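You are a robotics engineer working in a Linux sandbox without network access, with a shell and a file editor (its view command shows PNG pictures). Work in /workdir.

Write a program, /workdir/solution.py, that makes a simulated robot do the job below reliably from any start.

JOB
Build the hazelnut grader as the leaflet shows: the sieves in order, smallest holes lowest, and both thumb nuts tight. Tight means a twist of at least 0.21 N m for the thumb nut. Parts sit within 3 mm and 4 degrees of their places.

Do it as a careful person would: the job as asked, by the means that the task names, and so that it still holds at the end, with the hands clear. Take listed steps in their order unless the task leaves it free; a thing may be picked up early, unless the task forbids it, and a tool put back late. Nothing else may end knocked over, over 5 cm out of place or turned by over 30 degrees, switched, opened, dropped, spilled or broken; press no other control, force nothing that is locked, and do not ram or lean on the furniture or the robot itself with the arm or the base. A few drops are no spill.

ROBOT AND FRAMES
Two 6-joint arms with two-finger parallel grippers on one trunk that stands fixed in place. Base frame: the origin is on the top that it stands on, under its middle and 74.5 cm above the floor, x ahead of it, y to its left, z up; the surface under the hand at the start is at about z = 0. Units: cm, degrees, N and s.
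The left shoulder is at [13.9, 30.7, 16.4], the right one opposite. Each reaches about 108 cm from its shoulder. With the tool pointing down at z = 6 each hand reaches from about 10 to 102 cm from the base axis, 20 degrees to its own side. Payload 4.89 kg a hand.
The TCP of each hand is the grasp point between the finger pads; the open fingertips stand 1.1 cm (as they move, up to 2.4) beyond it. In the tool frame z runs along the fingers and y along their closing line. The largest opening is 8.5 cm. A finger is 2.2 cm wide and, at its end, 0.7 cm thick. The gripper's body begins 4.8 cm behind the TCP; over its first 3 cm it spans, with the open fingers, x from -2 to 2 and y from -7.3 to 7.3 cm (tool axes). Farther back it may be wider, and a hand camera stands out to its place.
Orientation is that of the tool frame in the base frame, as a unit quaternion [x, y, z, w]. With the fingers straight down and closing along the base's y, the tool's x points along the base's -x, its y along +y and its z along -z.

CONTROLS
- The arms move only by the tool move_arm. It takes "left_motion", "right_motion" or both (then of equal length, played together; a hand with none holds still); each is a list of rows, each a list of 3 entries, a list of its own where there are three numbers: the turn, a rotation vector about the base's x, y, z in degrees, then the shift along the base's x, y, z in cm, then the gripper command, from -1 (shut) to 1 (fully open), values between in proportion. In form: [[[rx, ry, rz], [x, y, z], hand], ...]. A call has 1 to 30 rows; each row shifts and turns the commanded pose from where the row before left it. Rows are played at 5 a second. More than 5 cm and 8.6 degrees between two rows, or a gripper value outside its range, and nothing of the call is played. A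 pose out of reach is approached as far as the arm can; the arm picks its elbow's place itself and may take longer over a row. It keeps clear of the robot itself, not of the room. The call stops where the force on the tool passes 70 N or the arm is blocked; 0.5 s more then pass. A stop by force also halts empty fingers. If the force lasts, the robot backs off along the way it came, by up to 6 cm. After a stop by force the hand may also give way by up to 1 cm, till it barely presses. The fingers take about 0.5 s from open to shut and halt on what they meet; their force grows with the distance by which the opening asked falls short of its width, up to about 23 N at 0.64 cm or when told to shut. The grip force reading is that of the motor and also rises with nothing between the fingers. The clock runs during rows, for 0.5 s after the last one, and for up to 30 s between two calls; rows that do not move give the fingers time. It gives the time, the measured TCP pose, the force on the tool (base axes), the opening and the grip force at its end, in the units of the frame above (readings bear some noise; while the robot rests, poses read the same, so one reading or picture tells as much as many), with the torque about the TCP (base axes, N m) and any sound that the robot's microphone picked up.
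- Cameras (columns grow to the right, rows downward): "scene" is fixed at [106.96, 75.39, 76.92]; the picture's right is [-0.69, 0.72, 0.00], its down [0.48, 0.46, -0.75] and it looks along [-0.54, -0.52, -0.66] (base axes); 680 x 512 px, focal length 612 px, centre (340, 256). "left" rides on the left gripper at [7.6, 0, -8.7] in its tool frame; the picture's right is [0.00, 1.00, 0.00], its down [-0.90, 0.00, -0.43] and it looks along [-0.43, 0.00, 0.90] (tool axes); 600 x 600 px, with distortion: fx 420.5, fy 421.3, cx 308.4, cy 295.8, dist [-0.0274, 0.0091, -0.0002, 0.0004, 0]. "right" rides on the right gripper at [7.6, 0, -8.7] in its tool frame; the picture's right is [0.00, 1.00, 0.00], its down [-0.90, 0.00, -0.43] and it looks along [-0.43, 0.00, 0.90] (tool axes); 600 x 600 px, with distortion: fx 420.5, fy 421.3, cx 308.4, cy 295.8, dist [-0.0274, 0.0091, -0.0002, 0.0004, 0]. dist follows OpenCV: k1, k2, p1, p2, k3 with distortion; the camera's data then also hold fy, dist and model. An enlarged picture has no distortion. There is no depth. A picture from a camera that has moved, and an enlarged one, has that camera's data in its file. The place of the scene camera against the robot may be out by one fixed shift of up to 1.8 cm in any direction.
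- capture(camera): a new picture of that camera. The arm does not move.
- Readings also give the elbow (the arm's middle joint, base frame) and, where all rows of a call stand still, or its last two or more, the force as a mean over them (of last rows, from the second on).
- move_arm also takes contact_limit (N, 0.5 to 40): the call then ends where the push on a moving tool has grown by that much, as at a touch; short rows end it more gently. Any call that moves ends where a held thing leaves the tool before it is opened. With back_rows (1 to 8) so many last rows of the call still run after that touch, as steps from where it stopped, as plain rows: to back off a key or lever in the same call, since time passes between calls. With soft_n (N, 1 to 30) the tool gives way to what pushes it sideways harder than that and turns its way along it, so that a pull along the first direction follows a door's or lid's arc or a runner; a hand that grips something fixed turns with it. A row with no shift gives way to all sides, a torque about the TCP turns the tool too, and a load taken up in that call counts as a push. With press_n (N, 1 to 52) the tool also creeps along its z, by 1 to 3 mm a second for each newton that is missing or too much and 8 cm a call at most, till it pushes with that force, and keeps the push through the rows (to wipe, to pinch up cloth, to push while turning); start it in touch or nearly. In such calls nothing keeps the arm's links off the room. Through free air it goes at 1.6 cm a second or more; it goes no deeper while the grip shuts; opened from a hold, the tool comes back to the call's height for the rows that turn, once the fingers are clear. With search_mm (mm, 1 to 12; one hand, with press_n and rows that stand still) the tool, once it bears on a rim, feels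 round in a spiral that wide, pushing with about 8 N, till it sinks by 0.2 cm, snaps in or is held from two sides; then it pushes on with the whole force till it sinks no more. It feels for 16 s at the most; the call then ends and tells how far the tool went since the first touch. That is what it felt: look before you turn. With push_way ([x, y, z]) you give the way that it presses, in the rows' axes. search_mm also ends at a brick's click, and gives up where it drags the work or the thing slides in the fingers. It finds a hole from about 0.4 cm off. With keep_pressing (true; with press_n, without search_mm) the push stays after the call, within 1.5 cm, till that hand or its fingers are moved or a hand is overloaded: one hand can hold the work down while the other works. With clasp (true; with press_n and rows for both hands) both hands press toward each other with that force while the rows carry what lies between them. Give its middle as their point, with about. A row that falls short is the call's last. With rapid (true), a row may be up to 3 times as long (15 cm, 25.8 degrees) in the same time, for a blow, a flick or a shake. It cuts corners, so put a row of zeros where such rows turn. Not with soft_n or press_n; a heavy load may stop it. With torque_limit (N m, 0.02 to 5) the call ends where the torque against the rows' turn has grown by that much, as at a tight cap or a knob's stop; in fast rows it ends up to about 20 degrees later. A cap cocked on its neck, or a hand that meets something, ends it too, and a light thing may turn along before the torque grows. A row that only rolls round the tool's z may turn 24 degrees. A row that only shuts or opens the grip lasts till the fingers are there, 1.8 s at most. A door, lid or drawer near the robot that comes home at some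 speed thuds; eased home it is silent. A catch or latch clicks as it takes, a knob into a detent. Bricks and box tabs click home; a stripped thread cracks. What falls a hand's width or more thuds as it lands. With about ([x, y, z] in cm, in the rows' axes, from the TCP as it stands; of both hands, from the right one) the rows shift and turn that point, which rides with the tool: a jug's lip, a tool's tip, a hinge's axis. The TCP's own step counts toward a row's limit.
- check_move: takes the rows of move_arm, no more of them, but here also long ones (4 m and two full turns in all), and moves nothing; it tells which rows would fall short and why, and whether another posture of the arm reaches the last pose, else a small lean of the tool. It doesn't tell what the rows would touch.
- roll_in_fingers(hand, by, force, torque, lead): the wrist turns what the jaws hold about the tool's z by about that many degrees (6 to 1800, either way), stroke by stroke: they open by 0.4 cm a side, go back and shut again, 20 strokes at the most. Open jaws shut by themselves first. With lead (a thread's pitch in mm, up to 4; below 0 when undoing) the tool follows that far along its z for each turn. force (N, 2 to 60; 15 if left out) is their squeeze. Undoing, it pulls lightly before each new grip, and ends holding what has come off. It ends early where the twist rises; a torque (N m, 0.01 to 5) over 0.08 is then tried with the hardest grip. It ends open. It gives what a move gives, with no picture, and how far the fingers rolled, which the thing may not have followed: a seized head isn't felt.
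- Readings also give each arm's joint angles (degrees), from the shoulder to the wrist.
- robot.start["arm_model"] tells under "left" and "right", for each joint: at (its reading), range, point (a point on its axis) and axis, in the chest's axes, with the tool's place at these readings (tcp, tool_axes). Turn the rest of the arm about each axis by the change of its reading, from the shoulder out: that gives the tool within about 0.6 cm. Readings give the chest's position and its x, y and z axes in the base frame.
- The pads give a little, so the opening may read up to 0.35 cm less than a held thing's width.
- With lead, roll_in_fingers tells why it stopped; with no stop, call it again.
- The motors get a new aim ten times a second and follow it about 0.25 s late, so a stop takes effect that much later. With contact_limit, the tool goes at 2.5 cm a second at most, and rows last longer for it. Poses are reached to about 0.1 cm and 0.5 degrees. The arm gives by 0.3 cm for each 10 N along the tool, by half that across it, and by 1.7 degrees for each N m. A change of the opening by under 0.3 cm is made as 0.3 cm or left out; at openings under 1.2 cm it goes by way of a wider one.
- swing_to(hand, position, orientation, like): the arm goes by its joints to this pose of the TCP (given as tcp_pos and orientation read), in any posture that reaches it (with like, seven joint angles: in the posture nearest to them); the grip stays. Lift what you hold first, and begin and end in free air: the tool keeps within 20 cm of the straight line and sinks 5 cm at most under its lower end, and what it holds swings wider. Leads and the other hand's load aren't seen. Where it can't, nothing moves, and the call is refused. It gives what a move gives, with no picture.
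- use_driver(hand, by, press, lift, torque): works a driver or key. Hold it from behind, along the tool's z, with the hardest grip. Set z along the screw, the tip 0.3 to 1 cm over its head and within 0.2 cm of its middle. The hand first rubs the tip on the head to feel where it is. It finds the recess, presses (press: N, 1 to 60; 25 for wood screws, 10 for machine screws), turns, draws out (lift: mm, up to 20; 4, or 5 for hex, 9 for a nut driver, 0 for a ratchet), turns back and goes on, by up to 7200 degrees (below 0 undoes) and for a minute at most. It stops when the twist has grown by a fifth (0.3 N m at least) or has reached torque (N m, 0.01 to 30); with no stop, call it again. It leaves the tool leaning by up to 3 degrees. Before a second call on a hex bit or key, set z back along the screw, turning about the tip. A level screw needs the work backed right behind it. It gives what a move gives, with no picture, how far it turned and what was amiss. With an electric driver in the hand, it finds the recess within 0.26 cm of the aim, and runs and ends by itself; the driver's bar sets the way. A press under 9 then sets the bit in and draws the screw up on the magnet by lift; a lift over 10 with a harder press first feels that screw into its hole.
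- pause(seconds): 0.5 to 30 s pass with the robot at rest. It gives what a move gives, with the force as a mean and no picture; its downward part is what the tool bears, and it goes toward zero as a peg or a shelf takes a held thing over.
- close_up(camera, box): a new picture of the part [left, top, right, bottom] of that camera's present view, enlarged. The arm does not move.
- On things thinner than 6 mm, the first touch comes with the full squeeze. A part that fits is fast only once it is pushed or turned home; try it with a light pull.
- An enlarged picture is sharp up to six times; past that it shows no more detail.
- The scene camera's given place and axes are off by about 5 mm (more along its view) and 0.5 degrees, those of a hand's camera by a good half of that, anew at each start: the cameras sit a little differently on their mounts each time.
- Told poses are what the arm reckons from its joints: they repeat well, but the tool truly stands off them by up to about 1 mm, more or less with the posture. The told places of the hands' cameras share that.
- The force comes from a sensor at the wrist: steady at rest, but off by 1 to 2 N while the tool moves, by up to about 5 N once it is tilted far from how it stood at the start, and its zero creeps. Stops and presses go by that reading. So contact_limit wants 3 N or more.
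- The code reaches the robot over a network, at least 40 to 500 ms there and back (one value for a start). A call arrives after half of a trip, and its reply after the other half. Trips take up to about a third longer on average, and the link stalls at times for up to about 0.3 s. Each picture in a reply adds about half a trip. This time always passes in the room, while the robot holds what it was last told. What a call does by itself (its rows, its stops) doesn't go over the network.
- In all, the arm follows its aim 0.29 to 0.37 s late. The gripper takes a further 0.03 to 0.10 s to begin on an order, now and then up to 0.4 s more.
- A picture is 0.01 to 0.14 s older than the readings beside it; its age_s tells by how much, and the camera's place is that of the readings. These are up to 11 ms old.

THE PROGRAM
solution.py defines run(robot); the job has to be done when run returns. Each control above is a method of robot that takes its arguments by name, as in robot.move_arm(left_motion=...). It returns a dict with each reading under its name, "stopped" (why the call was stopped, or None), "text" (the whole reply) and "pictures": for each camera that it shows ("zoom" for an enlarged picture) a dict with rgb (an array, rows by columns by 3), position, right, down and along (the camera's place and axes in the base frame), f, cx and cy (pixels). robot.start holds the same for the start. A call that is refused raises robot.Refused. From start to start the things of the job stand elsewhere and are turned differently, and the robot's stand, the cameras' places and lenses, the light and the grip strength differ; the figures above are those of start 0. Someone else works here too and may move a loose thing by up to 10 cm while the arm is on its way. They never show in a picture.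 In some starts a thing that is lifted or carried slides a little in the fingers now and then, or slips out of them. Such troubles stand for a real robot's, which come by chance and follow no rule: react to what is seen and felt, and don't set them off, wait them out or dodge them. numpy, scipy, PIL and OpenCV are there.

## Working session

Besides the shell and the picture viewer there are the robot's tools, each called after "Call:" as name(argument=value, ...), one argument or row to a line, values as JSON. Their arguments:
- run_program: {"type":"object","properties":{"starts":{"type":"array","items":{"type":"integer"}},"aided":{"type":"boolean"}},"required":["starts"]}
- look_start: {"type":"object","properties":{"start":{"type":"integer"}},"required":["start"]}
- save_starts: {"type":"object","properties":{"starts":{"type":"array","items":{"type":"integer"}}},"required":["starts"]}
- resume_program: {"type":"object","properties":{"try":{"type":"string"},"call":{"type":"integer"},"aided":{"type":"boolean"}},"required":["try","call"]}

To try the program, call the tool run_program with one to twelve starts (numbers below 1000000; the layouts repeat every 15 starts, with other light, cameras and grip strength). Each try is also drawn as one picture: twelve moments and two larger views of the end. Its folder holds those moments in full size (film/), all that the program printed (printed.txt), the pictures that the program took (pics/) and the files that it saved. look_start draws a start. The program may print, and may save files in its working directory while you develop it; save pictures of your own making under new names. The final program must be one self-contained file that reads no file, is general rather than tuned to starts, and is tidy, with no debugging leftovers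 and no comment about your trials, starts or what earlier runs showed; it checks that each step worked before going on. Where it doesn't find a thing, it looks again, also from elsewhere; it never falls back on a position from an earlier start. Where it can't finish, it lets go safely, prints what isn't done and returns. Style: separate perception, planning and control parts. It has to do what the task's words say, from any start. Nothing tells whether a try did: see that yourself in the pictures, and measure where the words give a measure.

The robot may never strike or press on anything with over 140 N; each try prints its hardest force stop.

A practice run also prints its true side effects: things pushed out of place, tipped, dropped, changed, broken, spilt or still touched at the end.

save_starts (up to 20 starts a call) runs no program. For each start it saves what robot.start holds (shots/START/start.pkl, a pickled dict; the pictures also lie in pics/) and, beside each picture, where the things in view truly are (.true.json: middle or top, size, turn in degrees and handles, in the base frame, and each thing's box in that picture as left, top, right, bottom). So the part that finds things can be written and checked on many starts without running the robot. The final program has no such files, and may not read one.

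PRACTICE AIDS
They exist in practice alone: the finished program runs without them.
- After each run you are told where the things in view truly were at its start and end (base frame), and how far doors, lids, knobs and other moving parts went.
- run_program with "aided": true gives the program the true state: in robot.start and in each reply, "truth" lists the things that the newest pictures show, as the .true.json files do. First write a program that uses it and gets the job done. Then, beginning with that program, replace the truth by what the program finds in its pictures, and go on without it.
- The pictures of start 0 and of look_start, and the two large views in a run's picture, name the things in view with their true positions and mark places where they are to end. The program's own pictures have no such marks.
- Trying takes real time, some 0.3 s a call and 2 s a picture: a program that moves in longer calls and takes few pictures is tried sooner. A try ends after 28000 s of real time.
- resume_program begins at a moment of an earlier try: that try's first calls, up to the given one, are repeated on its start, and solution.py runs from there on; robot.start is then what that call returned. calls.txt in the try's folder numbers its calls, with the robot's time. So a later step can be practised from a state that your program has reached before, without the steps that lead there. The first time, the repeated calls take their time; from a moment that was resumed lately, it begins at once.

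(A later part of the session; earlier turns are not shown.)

View /workdir/runs/014_start23/film.png

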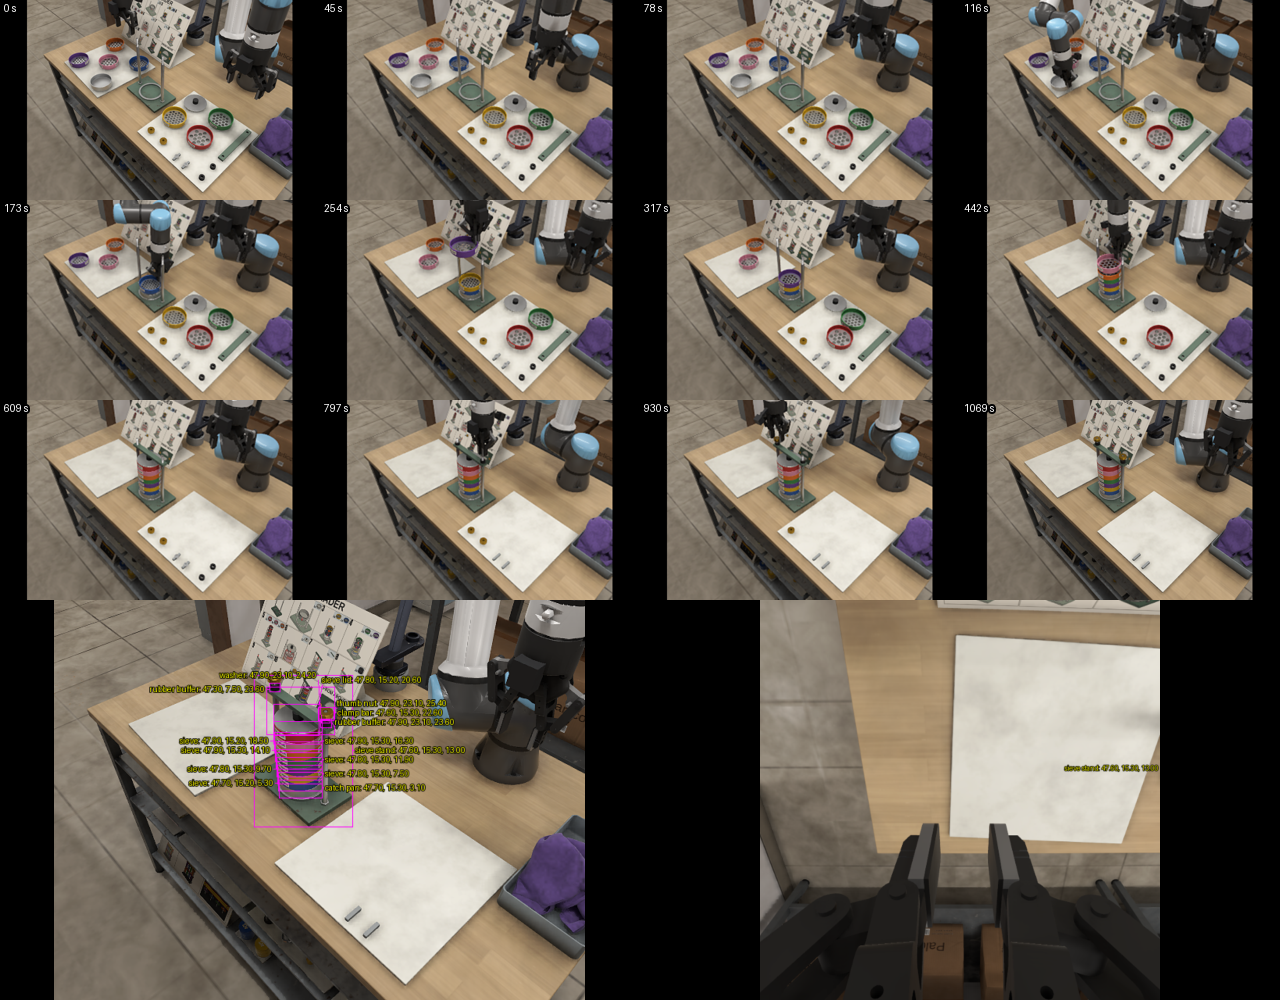

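```bash
cd /workdir/dev; python fits.py 14_22 2>&1 | sed 's/np.float64//g' > ../tmp/f22.txt; grep -n calibration ../tmp/f22.txt; awk '/== 3/,/== 6/' ../tmp/f22.txt | cut -c1-120 | grep -v "locate" | head -40
```

```text
8:calibration [-0.072 -0.043 -0.684] [-0.028  0.097 -0.466] 0.51
15:calibration [-0.093 -0.193 -0.38 ] [ 0.042 -0.059 -0.141] 0.36
== 3
109 fit_leve sieve [ 60.62 -26.39   3.72] y29.4 t0.0 s0.93 v0.94  d [-0.02 -0.06  0.01] 0.2s
112 fit_leve sieve [ 60.6  -26.41   3.73] y29.4 t0.0 s0.82 v0.75  d [-0.02 -0.02  0.  ] 0.1s
116 fit_held sieve [-0.06 -4.71  1.08] y31.1 t0.2 s0.87 v0.49  d [-0.09  0.09  0.05] 1.3s
119 fit_leve stand [46.58 15.37  0.03] y89.1 t0.0 s0.86 v0.68  d [0.09 0.05 0.03] 0.2s
119 fit_leve sieve [46.83 15.38  8.95] y89.1 t0.0 s0.98 v1.00  d [0.25 0.01 0.05] 0.1s
121 fit_held sieve [-0.06 -4.71  1.11] y28.9 t0.3 s0.77 v0.49  d [-0.   -0.    0.03] 1.3s
125 fit_held sieve [-0.06 -4.72  1.11] y28.9 t0.3 s0.85 v0.49  d [-0.   -0.01  0.01] 1.2s
   down [ 0.02 -0.02  0.  ] 0.2 True
128 fit_aske sieve [46.9  15.36 11.16] y89.0 t0.1 s0.96 v0.94  d [ 0.32 -0.02  0.06] 0.6s
   placed [ 0.32 -0.02  0.06] 0.1 0.96
== 4
131 fit_leve sieve [37.91 47.06  3.71] y30.0 t0.0 s0.93 v0.93  d [-0.02 -0.01 -0.03] 0.2s
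134 fit_leve sieve [37.92 47.04  3.7 ] y30.0 t0.0 s0.85 v0.75  d [ 0.01 -0.02 -0.01] 0.1s
138 fit_held sieve [-0.08 -4.73  0.99] y31.6 t0.1 s0.78 v0.49  d [-0.09  0.07  0.  ] 1.2s
140 fit_leve stand [46.48 15.33  0.01] y89.0 t0.0 s0.84 v0.65  d [-0.1  -0.04  0.01] 0.2s
140 fit_leve sieve [46.8  15.34 11.12] y89.0 t0.0 s0.97 v1.00  d [0.32 0.01 0.02] 0.1s
142 fit_held sieve [-0.08 -4.73  1.  ] y28.8 t0.0 s0.74 v0.49  d [-0.    0.    0.01] 1.3s
146 fit_held sieve [-0.08 -4.73  1.  ] y28.8 t0.0 s0.77 v0.49  d [0. 0. 0.] 1.3s
   down [ 0.05 -0.02  0.04] 0.0 True
149 fit_aske sieve [46.85 15.3  13.34] y89.0 t0.1 s0.94 v0.93  d [ 0.37 -0.03  0.04] 0.6s
   placed [ 0.37 -0.03  0.04] 0.1 0.94
== 5
152 fit_leve sieve [ 38.6  -26.18   3.71] y29.4 t0.0 s0.91 v0.94  d [-0.03 -0.04 -0.02] 0.2s
155 fit_leve sieve [ 38.61 -26.17   3.71] y29.4 t0.0 s0.81 v0.71  d [0.01 0.01 0.  ] 0.1s
159 fit_held sieve [-0.04  4.86  1.02] y28.8 t0.2 s0.80 v0.45  d [-0.04  0.06 -0.  ] 1.2s
162 fit_leve stand [46.56 15.38  0.02] y89.0 t0.0 s0.87 v0.51  d [0.09 0.05 0.02] 0.2s
162 fit_leve sieve [46.94 15.37 13.34] y89.0 t0.0 s0.96 v1.00  d [ 0.38 -0.01  0.04] 0.1s
164 fit_held sieve [-0.04  4.87  1.05] y28.9 t0.1 s0.72 v0.46  d [-0.    0.    0.04] 1.4s
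168 fit_held sieve [-0.03  4.87  1.01] y28.4 t0.2 s0.75 v0.46  d [ 0.01  0.01 -0.04] 1.3s
   down [0.02 0.01 0.04] 0.0 True
171 fit_aske sieve [47.01 15.43 15.55] y89.0 t0.1 s0.90 v0.93  d [0.45 0.05 0.05] 0.6s
   placed [0.45 0.05 0.05] 0.1 0.9
== 6
```

```bash
cd /workdir; wc -l src/*.py; cat src/a_head.py
```

```text
  277 src/a_head.py
  424 src/b_perception.py
  183 src/c_planning.py
  498 src/d_control.py
 1382 total
"""Builds the hazelnut grader: pan, sieves by hole size, lid, bar, buffers, washers, thumb nuts.

Lengths are in cm, angles in degrees, forces in N. Poses are 4x4 matrices in the base frame.
The file has four parts: geometry, perception, planning and control.
"""
import itertools
from dataclasses import dataclass, replace
from typing import Callable

import cv2
import numpy as np
from scipy.optimize import least_squares
from scipy.spatial.transform import Rotation

# ======================================================================================
# Geometry: poses, the gripper and the parts of the kit
# ======================================================================================

X, Y, Z = np.eye(3)
DOWN = np.diag([-1.0, 1.0, -1.0])  # the tool's axes with the fingers down and no yaw
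FULL_OPENING = 8.5

BENCH, MAT, WASHER_REST, STAND_PLATE = 0.0, 0.8, 1.6, 1.6  # heights that parts lie on
RING_TOP = 2.3
SIEVE_PITCH = 2.2  # what each sieve adds to the stack
SIEVE_FLOOR = 1.87  # depth of the perforated plate under the rim
POST_OFFSET, POST_RADIUS, POST_SHOULDER, POST_TIP = 7.8, 0.64, 22.1, 26.1
THREAD_PITCH = 0.15
SIEVE_COUNT = 7
WORK_AREA = np.array([[20.0, -50.0], [78.0, 80.0]])  # where parts are looked for


def turn(vector):
    """The rotation matrix of a rotation vector in degrees."""
    return Rotation.from_rotvec(vector, degrees=True).as_matrix()


def turn_vector(matrix):
    return Rotation.from_matrix(matrix).as_rotvec(degrees=True)


def pose(place, axes=np.eye(3)):
    matrix = np.eye(4)
    matrix[:3, :3], matrix[:3, 3] = axes, place
    return matrix


def upright(place, yaw=0.0):
    return pose(place, turn(yaw * Z))


def tool_down(place, yaw=0.0):
    return pose(place, turn(yaw * Z) @ DOWN)


def shifted(frame, shift):
    return pose(frame[:3, 3] + shift, frame[:3, :3])


def at_height(frame, height):
    return shifted(frame, (height - frame[2, 3]) * Z)


def inverse(frame):
    return np.linalg.inv(frame)


def transform(frame, points):
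    return np.asarray(points) @ frame[:3, :3].T + frame[:3, 3]


def heading(yaw):
    return turn(yaw * Z) @ X


def wrapped(angle, period=360.0):
    return (angle + period / 2) % period - period / 2


def yaw_of(frame):
    return float(np.degrees(np.arctan2(frame[1, 0], frame[0, 0])))


def tilt_of(frame):
    """The angle between the frame's z axis and the vertical, either way up."""
    return float(np.degrees(np.arccos(min(1.0, abs(frame[2, 2])))))


def swing(source, target):
    """The smallest rotation that takes one unit vector to another."""
    axis = np.cross(source, target)
    sine = np.linalg.norm(axis)
    if sine < 1e-9:
        return np.eye(3)
    return turn(axis / sine * np.degrees(np.arctan2(sine, source @ target)))


def plan_distance(first, second):
    return float(np.linalg.norm(first[:2, 3] - second[:2, 3]))


def fingertip(opening):
    """How far the fingertips stand beyond the TCP; the fingers swing on links."""
    return float(np.sqrt(5.7 ** 2 - (opening / 2 - 0.6) ** 2) - 3.3)


# An edge is an array of rows [point, tangent] in a part's own frame, whose origin is the middle
# of the part's top. An outline gives the edges that can be seen from an eye in that frame.

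def circle(radius, height, count, centre=0.0, flute=0.0):
    """An anticlockwise circle about a point of the x axis; flute gives it twelve waves."""
    angle = (np.arange(count) + 0.5) * 2 * np.pi / count
    outward = np.column_stack([np.cos(angle), np.sin(angle), 0 * angle])
    points = radius * (1 + flute * np.cos(12 * angle))[:, None] * outward + centre * X + height * Z
    tangents = np.cross(Z, outward) - (12 * flute * np.sin(12 * angle))[:, None] * outward
    return np.stack([points, tangents], axis=1)


def line(start, end, count):
    start, end = np.array(start, float), np.array(end, float)
    points = start + ((np.arange(count) + 0.5) / count)[:, None] * (end - start)
    return np.stack([points, np.tile((end - start) / np.linalg.norm(end - start), (count, 1))], axis=1)


def rectangle(length, width, height, spacing):
    corners = [np.array([a * length / 2, b * width / 2, height]) for a, b in ((1, 1), (-1, 1), (-1, -1), (1, -1))]
    return np.concatenate([line(a, b, int(np.linalg.norm(b - a) / spacing))
                           for a, b in zip(corners, corners[1:] + corners[:1])])


def wall_in_view(edge, eye):
    return np.sum(np.cross(edge[:, 1], Z) * (eye - edge[:, 0]), axis=1) > 0


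def near_side(edge, eye):
    return edge[wall_in_view(edge, eye)]


def far_side(edge, eye):
    return edge[~wall_in_view(edge, eye)]


def sight_radius(edge, eye, height, centre=0.0):
    """How far from a vertical axis the lines of sight to an edge pass a given height."""
    points = edge[:, 0]
    crossing = points + (eye - points) * ((height - points[:, 2]) / (eye[2] - points[:, 2]))[:, None]
    return np.hypot(crossing[:, 0] - centre, crossing[:, 1])


def seen_through(edge, eye, radius, centre=0.0):
    return edge[sight_radius(edge, eye, 0.0, centre) < radius]


def seen_past(edge, eye, radius, low, high):
    """The part of an edge that a column on the z axis leaves in view."""
    hidden = np.zeros(len(edge), bool)
    for height in np.linspace(low, high, 16):
        hidden |= (edge[:, 0, 2] <= height) & (sight_radius(edge, eye, height) < radius)
    return edge[~hidden]


def flanks(radius, low, high, count, eye, centre=0.0):
    """The two straight sides of a vertical cylinder's silhouette."""
    toward = np.array([eye[0] - centre, eye[1], 0.0])
    distance = max(np.linalg.norm(toward), radius * 1.01)
    feet = [centre * X + turn(side * np.degrees(np.arccos(radius / distance)) * Z) @ toward * radius / distance
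            for side in (-1, 1)]
    return np.concatenate([line(foot + low * Z, foot + high * Z, count) for foot in feet])


def pan_outline(eye):
    return [circle(4.99, 0, 120), circle(4.75, 0, 100), near_side(circle(4.99, -SIEVE_PITCH, 120), eye)]


def sieve_outline(eye):
    return pan_outline(eye) + [seen_through(circle(4.32, -SIEVE_FLOOR, 120), eye, 4.7)]


def lid_outline(eye):
    return [seen_past(circle(4.95, -1.72, 140), eye, 1.3, -1.7, 0), far_side(circle(1.2, -0.15, 60), eye),
            near_side(circle(1.2, -1.72, 60), eye), flanks(1.2, -1.6, -0.2, 8, eye)]


def bar_outline(eye):
    edges = [rectangle(18.4, 2.2, 0, 0.25), near_side(rectangle(18.4, 2.2, -1.0, 0.5), eye)]
    for centre in (-POST_OFFSET, POST_OFFSET):
        edges += [circle(0.49, 0, 36, centre), seen_through(circle(0.49, -1.0, 24, centre), eye, 0.45, centre)]
    return edges


def buffer_outline(eye):
    return [far_side(circle(1.0, -0.075, 90), eye), circle(0.454, 0, 36), near_side(circle(1.0, -1.03, 90), eye),
            flanks(1.0, -1.0, -0.1, 8, eye)]


def washer_outline(eye):
    return [circle(0.8, 0, 80), circle(0.434, 0, 60), near_side(circle(0.8, -0.17, 40), eye),
            seen_through(circle(0.434, -0.17, 30), eye, 0.39)]


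def washer_rest_outline(eye):
    """The narrow block that a washer lies on, in the washer's frame."""
    return [seen_past(rectangle(3.6, 0.8, -0.2, 0.1), eye, 0.9, -0.2, 0)]


def nut_outline(eye):
    return [circle(1.403, -0.075, 144, flute=0.022), circle(0.435, 0, 48, flute=0.022),
            near_side(circle(1.403, -1.17, 96, flute=0.022), eye)]


def post_outline(eye, covered_to=POST_SHOULDER):
    """A post's threaded end, about the middle of its tip, above whatever is already on it."""
    return [circle(0.3, 0, 32), far_side(circle(0.395, -0.19, 32), eye),
            flanks(0.395, covered_to + 0.1 - POST_TIP, -0.25, 24, eye)]


def stand_outline(eye, stack_top=0.0):
    """The stand about the middle of its foot, with a stack of the given height on it."""
    edges = [rectangle(20.0, 12.7, STAND_PLATE - 0.1, 0.7)]
    for centre in (-POST_OFFSET, POST_OFFSET):
        edges += [flanks(POST_RADIUS, 3.0, POST_SHOULDER - 0.2, 30, eye, centre),
                  flanks(0.395, POST_SHOULDER + 0.3, POST_TIP - 0.25, 12, eye, centre),
                  circle(0.3, POST_TIP, 8, centre)]
    if stack_top > RING_TOP:
        return [seen_past(edge, eye, 5.2, RING_TOP, stack_top) for edge in edges]
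    return edges + [circle(5.42, RING_TOP, 80), circle(4.7, RING_TOP, 80)]


@dataclass(frozen=True)
class Kind:
    """What is known of one kind of part."""
    name: str
    outline: Callable
    height: float
    radius: float
    grip_width: float = 0.0  # the opening when it is held
    grip_depth: float = 0.0  # how far the fingertips reach under its top
    period: float = 0.0  # the yaw after which its outline repeats; 0 if it is round
    spigot: float = 0.0  # how deep it nests in the part below
    rest: float = MAT  # the height that it is laid out at
    grip_to: float = 0.0  # the opening that is asked for; rubber must stay round

    @property
    def small(self):
        return self.radius < 2

    @property
    def overhang(self):
        """How far the fingertips reach under its foot."""
        return max(0.0, self.grip_depth - self.height)

    def is_held(self, opening):
        return max(0.5 * self.grip_width, self.grip_to + 0.1, self.grip_width - 0.45) < opening < self.grip_width + 0.25

    def hull(self):
        """Points that span the part."""
        points = np.concatenate(self.outline(1000 * Z))[:, 0]
        return np.vstack([points, points * [1, 1, 0] - self.height * Z])


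STAND = Kind("stand", stand_outline, 0.0, 10.0, period=180.0, rest=BENCH)
PAN = Kind("catch pan", pan_outline, 2.9, 5.0, 0.4, 1.4, spigot=0.7)
SIEVE = Kind("sieve", sieve_outline, 2.9, 5.0, 0.4, 1.4, spigot=0.7)
LID = Kind("lid", lid_outline, 2.7, 5.0, 2.4, 1.4, spigot=0.7)
BAR = Kind("clamp bar", bar_outline, 1.0, 9.3, 2.2, 0.75, period=180.0)
BUFFER = Kind("rubber buffer", buffer_outline, 1.1, 1.0, 2.0, 0.85, grip_to=1.55)
WASHER = Kind("washer", washer_outline, 0.17, 0.8, 1.6, 0.55, rest=WASHER_REST)
NUT = Kind("thumb nut", nut_outline, 1.4, 1.4, 2.8, 1.05, period=30.0)
GROUPS = ((SIEVE, PAN, LID), (BAR,), (BUFFER, WASHER, NUT))  # kinds that are looked for together


@dataclass(eq=False)
class Part:
    kind: Kind
    frame: np.ndarray
    support: float = 1.0
    holes: float = 0.0  # a sieve's hole diameter
```

```bash
cd /workdir; cat src/b_perception.py
```

```text
# ======================================================================================
# Perception: cameras, outline fitting, finding the parts
# ======================================================================================

CLEARLY_SEEN = 0.55  # the support that proves a part where none was expected
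SEEN = 0.35  # the support that confirms a part where it was expected


class Camera:
    """A hand camera at some pose, with the lens data of one of its pictures."""

    def __init__(self, picture, frame):
        self.frame = frame
        self.focal = np.array([picture["f"], picture.get("fy", picture["f"])], float)
        self.centre = np.array([picture["cx"], picture["cy"]], float) - 0.5
        self.distortion = np.array(picture.get("dist", np.zeros(5)), float)
        self.size = np.array(picture["rgb"].shape[1::-1])

    @property
    def place(self):
        return self.frame[:3, 3]

    def project(self, points):
        local = (np.asarray(points) - self.place) @ self.frame[:3, :3]
        flat = np.clip(local[..., :2] / np.maximum(local[..., 2:], 0.1), -1.5, 1.5)
        if self.distortion.any():
            k1, k2, p1, p2, k3 = self.distortion
            u, v = flat[..., 0], flat[..., 1]
            r2 = u * u + v * v
            radial = 1 + r2 * (k1 + r2 * (k2 + r2 * k3))
            flat = np.stack([u * radial + 2 * p1 * u * v + p2 * (r2 + 2 * u * u),
                             v * radial + p1 * (r2 + 2 * v * v) + 2 * p2 * u * v], axis=-1)
        return flat * self.focal + self.centre

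    def on_plane(self, pixels, height):
        """Where the rays of some pixels meet a level plane, not counting distortion."""
        flat = (np.atleast_2d(pixels) - self.centre) / self.focal
        rays = np.column_stack([flat, np.ones(len(flat))]) @ self.frame[:3, :3].T
        return self.place + rays * ((height - self.place[2]) / np.minimum(rays[:, 2], -0.2))[:, None]

    def scale(self, point):
        """Pixels per cm at a point."""
        return float(self.focal[0] / max((point - self.place) @ self.frame[:3, 2], 1.0))

    def box_around(self, points, margin):
        """A square part of the picture that holds the points, for an enlargement."""
        pixels = np.clip(self.project(points), 0, self.size)
        low, high = pixels.min(axis=0), pixels.max(axis=0)
        half = np.max(high - low) / 2 + margin * self.scale(np.mean(points, axis=0))
        half = np.clip(half, self.size.min() / 10, self.size.min() / 2)
        middle = np.clip((low + high) / 2, half, self.size - half)
        return [int(round(value)) for value in (*(middle - half), *(middle + half))]


def told_frame(picture):
    axes = np.column_stack([picture["right"], picture["down"], picture["along"]])
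    return pose(picture["position"], Rotation.from_matrix(axes).as_matrix())


def finger_solids(opening):
    """Convex pieces that cover the fingers and their links, as corner points in the tool frame."""
    tip, inner = fingertip(opening), opening / 2
    profiles = [(1.15, [(inner - 0.03, tip + 0.05), (inner + 0.8, tip + 0.05), (inner + 0.8, tip - 4), (inner - 0.03, tip - 4)]),
                (0.9, [(inner + 0.5, tip - 0.4), (inner + 1.4, tip - 0.4), (inner + 2.0, tip - 5), (inner + 0.5, tip - 5)]),
                (2.0, [(inner, tip - 4.2), (inner + 2.9, tip - 4.2), (7.3, -6.5), (0, -7.5), (0, -4.6)])]
    return [np.array([(x, side * y, z) for x in (-half, half) for y, z in corners])
            for side in (-1, 1) for half, corners in profiles]


class View(Camera):
    """One picture from a hand camera, and which of its pixels nothing hides."""

    def __init__(self, picture, tool, mount, opening):
        super().__init__(picture, tool @ mount)
        self.tool = tool
        self.image = cv2.GaussianBlur(picture["rgb"].astype(np.float32), (0, 0), 0.8)
        self.grain = float(np.median(np.linalg.norm(self.image[2:] - self.image[:-2], axis=2)))
        self.free = np.zeros(self.image.shape[:2], np.uint8)
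        self.free[3:-3, 3:-3] = 1
        for solid in finger_solids(opening):
            self.cover(transform(tool, solid))

    @property
    def faint(self):
        """The contrast under which an edge can't be told from grain."""
        return max(4.0, 2.0 * self.grain)

    def cover(self, points):
        hull = cv2.convexHull(np.round(self.project(points)).astype(np.int32))
        cv2.fillConvexPoly(self.free, hull, 0)

    def sees(self, pixels):
        return sample(self.free, pixels, cv2.INTER_NEAREST) > 0

    def plan(self, low, high, height, scale):
        """The picture redrawn on a level plane: its colours, free pixels and their places."""
        xs, ys = (np.arange(low[axis], high[axis], 1 / scale) for axis in (0, 1))
        places = np.stack(np.broadcast_arrays(xs[None], ys[:, None], height), axis=-1)
        pixels = self.project(places)
        shrink = self.scale(places.mean(axis=(0, 1))) / scale
        image = cv2.GaussianBlur(self.image, (0, 0), shrink / 2.5) if shrink > 1.5 else self.image
        return sample(image, pixels), self.sees(pixels), places


def sample(image, pixels, how=cv2.INTER_LINEAR):
    pixels = np.asarray(pixels, np.float32)
    grid = pixels.reshape(-1, pixels.shape[-2], 2)
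    return cv2.remap(image, grid, None, how).reshape(pixels.shape[:-1] + image.shape[2:])


def edge_field(image, free, faint):
    """Per pixel, the doubled angle across the edge there, as a vector that is near 1 if the edge is clear."""
    dx, dy = (cv2.Sobel(image, cv2.CV_32F, *order, scale=0.25) for order in ((1, 0), (0, 1)))
    xx, yy, xy = ((a * b).sum(axis=2) for a, b in ((dx, dx), (dy, dy), (dx, dy)))
    power = xx + yy + 1e-6
    weight = 1 / (power + 3 * faint * np.sqrt(power) + faint ** 2)
    weight *= cv2.erode(free.astype(np.uint8), np.ones((3, 3), np.uint8))
    return np.stack([(xx - yy) * weight, 2 * xy * weight], axis=-1).astype(np.float32)


def doubled(normals):
    return np.stack([normals[..., 0] ** 2 - normals[..., 1] ** 2, 2 * normals[..., 0] * normals[..., 1]], axis=-1)


def outline_in_view(view, outline, frame):
    """An outline's points in the base frame, with their pixels and normals in the picture."""
    edges = np.concatenate(outline(transform(inverse(frame), view.place)))
    points = transform(frame, edges[:, 0])
    pixels = view.project(points)
    along = view.project(points + 0.01 * edges[:, 1] @ frame[:3, :3].T) - pixels
    along /= np.maximum(np.linalg.norm(along, axis=1, keepdims=True), 1e-9)
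    return points, pixels, along[:, ::-1] * [1, -1]


def nearest_edges(view, pixels, normals, reach):
    """For each pixel, the best edge within reach along its normal: the offset, the contrast across
    the outline and the contrast along it."""
    steps = np.arange(-np.ceil(2 * reach) - 3, np.ceil(2 * reach) + 4) / 2
    across = pixels[:, None] + steps[None, :, None] * normals[:, None]
    along = (normals[:, ::-1] * [1, -1])[:, None]
    colours = np.array([sample(view.image, across + shift * along) for shift in (-2, 0, 2)])
    contrast = np.linalg.norm((colours[:, :, 4:] - colours[:, :, :-4]).mean(axis=0), axis=2)
    lengthwise = np.linalg.norm(colours[2, :, 3:-3] - colours[0, :, 3:-3], axis=2) / 2
    before, here, after, steps = contrast[:, :-2], contrast[:, 1:-1], contrast[:, 2:], steps[3:-3]
    peak = (here >= before) & (here > after)
    merit = peak * here / (here + 3 * view.faint) * np.exp(-0.5 * (steps / (0.7 * reach)) ** 2)
    best = np.arange(len(pixels)), merit.argmax(axis=1)
    fraction = 0.25 * (after[best] - before[best]) / np.maximum(2 * here[best] - before[best] - after[best], 1e-6)
    return steps[best[1]] + np.clip(fraction, -0.5, 0.5), here[best] * peak[best], lengthwise[best]


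@dataclass
class Fit:
    frame: np.ndarray
    support: float  # the share of the outline in view that lies on edges of the pictures
    in_view: float  # the share of the outline that is in view


def displaced(frame, motion, axes):
    """A frame moved by [shift, turn], given along some axes and about its own origin."""
    return pose(frame[:3, 3] + axes @ motion[:3], turn(axes @ motion[3:]) @ frame[:3, :3])


def refine(views, outline, guess, spread, reach, axes=np.eye(3), expected=None):
    """Pulls an outline onto the edges within reach (cm) of it.

    spread tells how far the pose may be from the expected one (the guess, unless given), in
    shifts along and turns about the axes; a zero holds that motion.
    """
    frame, spread = guess, np.array(spread, float)
    expected = guess if expected is None else expected
    support = in_view = 0.0
    for share in (1.0, 0.6, 0.35, 0.2, 0.0, 0.0):
        rows, offsets, weights, aligned, tolerances, total = [], [], [], [], [], 0
        for view in views:
            points, pixels, normals = outline_in_view(view, outline, frame)
            total += len(points)
            seen = view.sees(pixels + 2 * normals) & view.sees(pixels - 2 * normals)
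            if not seen.any():
                continue
            points, pixels, normals = points[seen], pixels[seen], normals[seen]
            scale = view.scale(points.mean(axis=0))
            tolerance = max(1.0, 0.014 * scale)
            window = max(1.8 * tolerance, share * reach * scale)
            offset, contrast, lengthwise = nearest_edges(view, pixels, normals, window)
            moves = [np.tile(axis, (len(points), 1)) for axis in axes.T]
            moves += [np.radians(np.cross(axis, points - frame[:3, 3])) for axis in axes.T]
            rows.append(np.column_stack([np.sum((view.project(points + 0.01 * move) - pixels) * normals, axis=1)
                                         for move in moves]) * 100 * spread)
            offsets.append(offset)
            weights.append((contrast > view.faint) * contrast / (contrast + 3 * view.faint))
            aligned.append((contrast > view.faint) & (lengthwise < 0.35 * contrast))
            tolerances.append(np.tile([tolerance, window], (len(points), 1)))
        if not rows:
            return Fit(guess, 0.0, 0.0)
        rows, offsets, weights, aligned, tolerances = map(np.concatenate, (rows, offsets, weights, aligned, tolerances))
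        so_far = np.concatenate([axes.T @ (frame[:3, 3] - expected[:3, 3]),
                                 axes.T @ turn_vector(frame[:3, :3] @ expected[:3, :3].T)])
        so_far = np.divide(so_far, spread, out=np.zeros(6), where=spread > 0)
        step = np.zeros(6)
        for blend in (1.0, 0.5, 0.25, 0.1, 0.0, 0.0):
            width = 0.5 * np.maximum(tolerances[:, 0], blend * tolerances[:, 1])
            robust = weights / (1 + ((offsets - rows @ step) / width) ** 2) / (4 * tolerances[:, 0]) ** 2
            step = np.linalg.solve(rows.T @ (rows * robust[:, None]) + np.eye(6), rows.T @ (robust * offsets) - so_far)
        frame = displaced(frame, step * spread, axes)
        support = float(np.mean(aligned & (np.abs(offsets - rows @ step) < tolerances[:, 0])))
        in_view = len(offsets) / total
    return Fit(frame, support, in_view)


def scan(views, outline, frames, blur, count=4):
    """Those few of many poses at which an outline lies best along the pictures' edges."""
    frames, middle = np.array(frames), frames[len(frames) // 2]
    scores = np.zeros(len(frames))
    for view in views:
        edges = np.concatenate(outline(transform(inverse(middle), view.place)))
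        edges = edges[::max(1, len(edges) // 120)]
        clear = cv2.GaussianBlur(edge_field(view.image, view.free, view.faint), (0, 0),
                                 max(0.7, blur * view.scale(middle[:3, 3])))
        for first in range(0, len(frames), 2000):
            batch = frames[first:first + 2000]
            points, tangents = (edges[:, part] @ batch[:, :3, :3].transpose(0, 2, 1) for part in (0, 1))
            points += batch[:, None, :3, 3]
            pixels = view.project(points)
            along = view.project(points + 0.01 * tangents) - pixels
            along /= np.maximum(np.linalg.norm(along, axis=2, keepdims=True), 1e-9)
            scores[first:first + 2000] -= np.sum(sample(clear, pixels) * doubled(along), axis=(1, 2))
    marks = edges[::10, 0] @ frames[:, :3, :3].transpose(0, 2, 1) + frames[:, None, :3, 3]
    chosen = []
    for _ in range(count):
        best = int(scores.argmax())
        chosen.append(frames[best])
        scores[np.linalg.norm(marks - marks[best], axis=2).max(axis=1) < 4 * blur] = -np.inf
    return chosen


def pose_grid(frame, ranges, steps, axes=np.eye(3)):
    """Poses around a frame: each of the six motions runs over plus and minus its range."""
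    motions = np.array(list(itertools.product(*(step * np.arange(-round(extent / step), round(extent / step) + 1)
                                                for extent, step in zip(ranges, steps)))))
    frames = np.tile(np.eye(4), (len(motions), 1, 1))
    frames[:, :3, :3] = turn(motions[:, 3:] @ axes.T) @ frame[:3, :3]
    frames[:, :3, 3] = frame[:3, 3] + motions[:, :3] @ axes.T
    return frames


def locate(views, outline, guess, ranges, step, spread, axes=np.eye(3), lever=5.0, depth=0.0):
    """Finds an outline near a guess: a scan in steps (cm, at a lever for the turns), then fine fits.

    The scan also goes a depth (cm) each way along the line of sight.
    """
    steps = [step] * 3 + [np.degrees(step / lever)] * 3
    sight = guess[:3, 3] - np.mean([view.place for view in views], axis=0)
    distance = np.linalg.norm(sight)
    layers = int(np.ceil(depth / (step * (0.6 * distance / lever if len(views) == 1 else 2.0))))
    frames = np.concatenate([pose_grid(shifted(guess, sight * along / distance), ranges, steps, axes)
                             for along in np.linspace(-depth, depth, 2 * layers + 1)])
    fits = [refine(views, outline, start, spread, step, axes, guess)
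            for start in [guess] + scan(views, outline, frames, step / 2)]
    return max(fits, key=lambda fit: fit.support * min(1.0, fit.in_view / 0.3))


def template_response(clear, free, edges, scale):
    """How well level edges, centred on each pixel of a plan, lie along the edges seen there."""
    half = int(np.abs(edges[:, 0, :2]).max() * scale) + 3
    cells = np.round(edges[:, 0, 1::-1] * scale).astype(int) + half
    along = edges[:, 1, :2] / np.linalg.norm(edges[:, 1, :2], axis=1, keepdims=True)
    kernels = np.zeros((2 * half + 1, 2 * half + 1, 3), np.float32)
    np.add.at(kernels, tuple(cells.T), np.column_stack([-doubled(along), np.ones(len(edges))]) / len(edges))
    layers = (clear[..., 0], clear[..., 1], free.astype(np.float32))
    first, second, in_view = (cv2.filter2D(layer, -1, kernels[..., index], borderType=cv2.BORDER_CONSTANT)
                              for index, layer in enumerate(layers))
    return (first + second) / np.maximum(in_view, 0.8)


def peaks(response, apart, least, count):
    """The (row, column) of a response's highest peaks, some pixels apart."""
    response, found = response.copy(), []
    while len(found) < count and response.max() > least:
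        found.append(np.unravel_index(response.argmax(), response.shape))
        cv2.circle(response, (int(found[-1][1]), int(found[-1][0])), int(apart), -1.0, -1)
    return found


def spot(view, kind, count=12):
    """Upright poses at which the level edges of a kind of part show anywhere in a view."""
    edges = np.concatenate(kind.outline(1000 * Z))
    level = edges[0, 0, 2]
    edges = edges[(np.abs(edges[:, 0, 2] - level) < 0.1) & (edges[:, 1, 2] == 0)]
    height = kind.rest + kind.height + level
    corners = view.on_plane(np.array([[0, 0], [1, 0], [1, 1], [0, 1]]) * view.size, height)
    low, high = np.maximum(corners.min(axis=0)[:2], WORK_AREA[0]), np.minimum(corners.max(axis=0)[:2], WORK_AREA[1])
    if np.min(high - low) < 2:
        return []
    scale, yaws = (18.0, [0.0]) if kind.small else (5.0, np.arange(0, kind.period + 0.1, 2.0))
    image, free, places = view.plan(low, high, height, scale)
    clear = cv2.GaussianBlur(edge_field(image, free, view.faint), (0, 0), 0.7)
    responses = np.array([template_response(clear, free, edges @ turn(yaw * Z).T, scale) for yaw in yaws])
    return [upright(places[cell] - level * Z, yaws[responses[:, cell[0], cell[1]].argmax()])
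            for cell in peaks(responses.max(axis=0), kind.radius * scale, 0.08, count)]


def fit_level(views, kind, guess, reach, depth=0.0, turns=4.0):
    """Fits a part that is not tilted against a guess, within a reach to the sides and a depth along
    the line of sight (cm) and some turns (degrees) of it."""
    step = max(0.05 if kind.small else 0.02 * kind.radius, reach / 14)
    turns *= bool(kind.period) and not kind.small
    spread = (1, 1, max(depth, 0.05), 0, 0, 2 * turns)
    fit = locate(views, kind.outline, guess, (reach, reach, 0, 0, 0, turns), step, spread, lever=kind.radius, depth=depth)
    return fit_flutes(views, fit.frame, spread) if kind is NUT else fit


def fit_flutes(views, guess, spread):
    """Turns a nut's pose about its own axis till the flutes match."""
    fits = [refine(views, NUT.outline, guess @ upright(np.zeros(3), yaw), (*spread[:5], 10), 0.12, guess[:3, :3])
            for yaw in np.linspace(-NUT.period / 2, NUT.period / 2, 9)]
    return max(fits, key=lambda fit: fit.support)


def fit_askew(views, kind, guess):
    """Fits a part that lies near a guess and may be tilted against it."""
    turns = 3.0 * (kind is BAR)
    step, spread = (0.07 if kind.small else 0.16), (1, 1, 1, 10, 10, turns)
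    lean = 0.0 if kind.small else 7.0
    fit = locate(views, kind.outline, guess, (0.5, 0.5, 0, lean * (kind is not BAR), lean, 0), step, spread,
                 guess[:3, :3], kind.radius, 0.8)
    fit = locate(views, kind.outline, fit.frame, (0.15, 0.15, 0, lean / 4, lean / 4, 0), step / 2, spread,
                 guess[:3, :3], kind.radius, 0.2)
    return fit_flutes(views, fit.frame, spread) if kind is NUT else fit


def likely_parts(view, kind):
    """Rough fits of the things in a wide view that may be parts of a kind."""
    reach = 0.4 if kind.small or kind.period else 2.6
    fits = [fit_level([view], kind, guess, reach, 1.0) for guess in spot(view, kind, 10 if reach > 1 else 4)]
    return [fit for fit in fits if fit.support > SEEN and fit.in_view > 0.6]


def hole_pattern(view, frame):
    """The diameter of the holes in a sieve's floor and the yaw of their rows; None for a plain floor."""
    scale, centre = 40.0, frame[:3, 3] - SIEVE_FLOOR * Z
    image, free, places = view.plan(centre[:2] - 4.4, centre[:2] + 4.4, centre[2], scale)
    free &= np.linalg.norm(places - centre, axis=2) < 4.2
    clear = cv2.GaussianBlur(edge_field(image, free, view.faint), (0, 0), 0.7)
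    radii, merits, layouts = np.arange(0.35, 0.9, 0.0125), [], []
    for radius in radii:
        response = template_response(clear, free, circle(radius, 0, 90), scale)
        cells = peaks(response, 1.8 * radius * scale, -1.0, 7)
        merits.append(np.mean([response[cell] for cell in cells]))
        layouts.append(np.array([places[cell][:2] @ [1, 1j] for cell in cells]))
    best = int(np.argmax(merits))
    if merits[best] < 0.3:
        return None
    near = slice(max(0, best - 2), best + 3)
    links = (layouts[best][:, None] - layouts[best][None]).ravel()
    links = links[np.abs(links) > 0]
    links = links[np.abs(links) < 1.2 * np.abs(links).min()]
    return (float(2 * np.average(radii[near], weights=np.power(merits[near], 4))),
            float(np.degrees(np.angle(np.sum(links ** 6))) / 6))


def identify(view, kinds, guess):
    """The part, of one of some kinds, that a close view shows near a guess; None if there is none."""
    parts = []
    for kind in kinds:
        fit = fit_level([view], kind, guess, 0.4 if kind.small or kind.period else 2.6, 1.5)
        if fit.in_view < 0.6 or not BENCH - 0.8 < fit.frame[2, 3] - kind.height < RING_TOP + 0.5:
            continue
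        part = Part(kind, fit.frame, fit.support)
        if part.support > CLEARLY_SEEN and kind in (PAN, SIEVE):
            pattern = hole_pattern(view, part.frame)
            if (pattern is None) != (kind is PAN):
                continue
            if pattern:
                part.holes, part.frame = pattern[0], upright(part.frame[:3, 3], pattern[1])
        parts.append(part)
    return max((part for part in parts if part.support > CLEARLY_SEEN), key=lambda part: part.support, default=None)


def rest_direction(views, washer):
    """A washer's pose with its x axis along the block that it lies on."""
    return locate(views, washer_rest_outline, washer, (0, 0, 0, 0, 0, 90), 0.06, (0, 0, 0, 0, 0, 90), lever=1.8).frame


def fit_held(view, kind, held):
    """Where a part is in the fingers, given where it was (both in the tool frame).

    Between the pads it can only slide along them, pivot about the closing line and roll about its own axis.
    """
    was, axes = view.tool @ held, view.tool[:3, :3]
    step = 0.05 if kind.small else 0.1
    still = refine([view], kind.outline, was, (0.1, 0.1, 0.1 * (not kind.small), 0, 0, 0), step, axes)
    moved = locate([view], kind.outline, was, (0.7, 0, 0.8, 0, 14, 0), step, (0.5, 0.1, 0.5, 2, 10, 0.5), axes,
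                   lever=kind.radius)
    if kind is NUT:
        still = fit_flutes([view], was, (0.1, 0.1, 0, 0, 0))
        moved = fit_flutes([view], moved.frame, (0.3, 0.1, 0.3, 2, 5))
    fit = moved if moved.support > still.support + 0.08 else still
    if kind is SIEVE and tilt_of(fit.frame) < 4.0:
        pattern = hole_pattern(view, fit.frame)
        if pattern:
            fit.frame = fit.frame @ upright(np.zeros(3), wrapped(pattern[1] - yaw_of(fit.frame), 60.0))
    return replace(fit, frame=inverse(view.tool) @ fit.frame)


def camera_correction(sightings, height):
    """How a camera truly sits against its told place, and the worst miss that this leaves, in spreads.

    Each sighting holds the told pose of the camera and, in its frame, one fixed point at a known height.
    """
    def misses(values):
        correction = pose(values[:3], turn(values[3:6]))
        out = []
        for camera, seen in sightings:
            miss = transform(inverse(camera @ correction), values[6:]) - seen
            distance = np.linalg.norm(seen)
            along = miss @ seen / distance
            out += [*((miss - along * seen / distance) / (0.01 + 0.0007 * distance)), along / (0.004 * distance)]
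        return np.array([*out, *(values[:6] / 0.4), (values[8] - height) / 0.03])

    solved = least_squares(misses, [0, 0, 0, 0, 0, 0, *transform(*sightings[0])])
    return pose(solved.x[:3], turn(solved.x[3:6])), float(np.abs(solved.fun[:4 * len(sightings)]).max())
```

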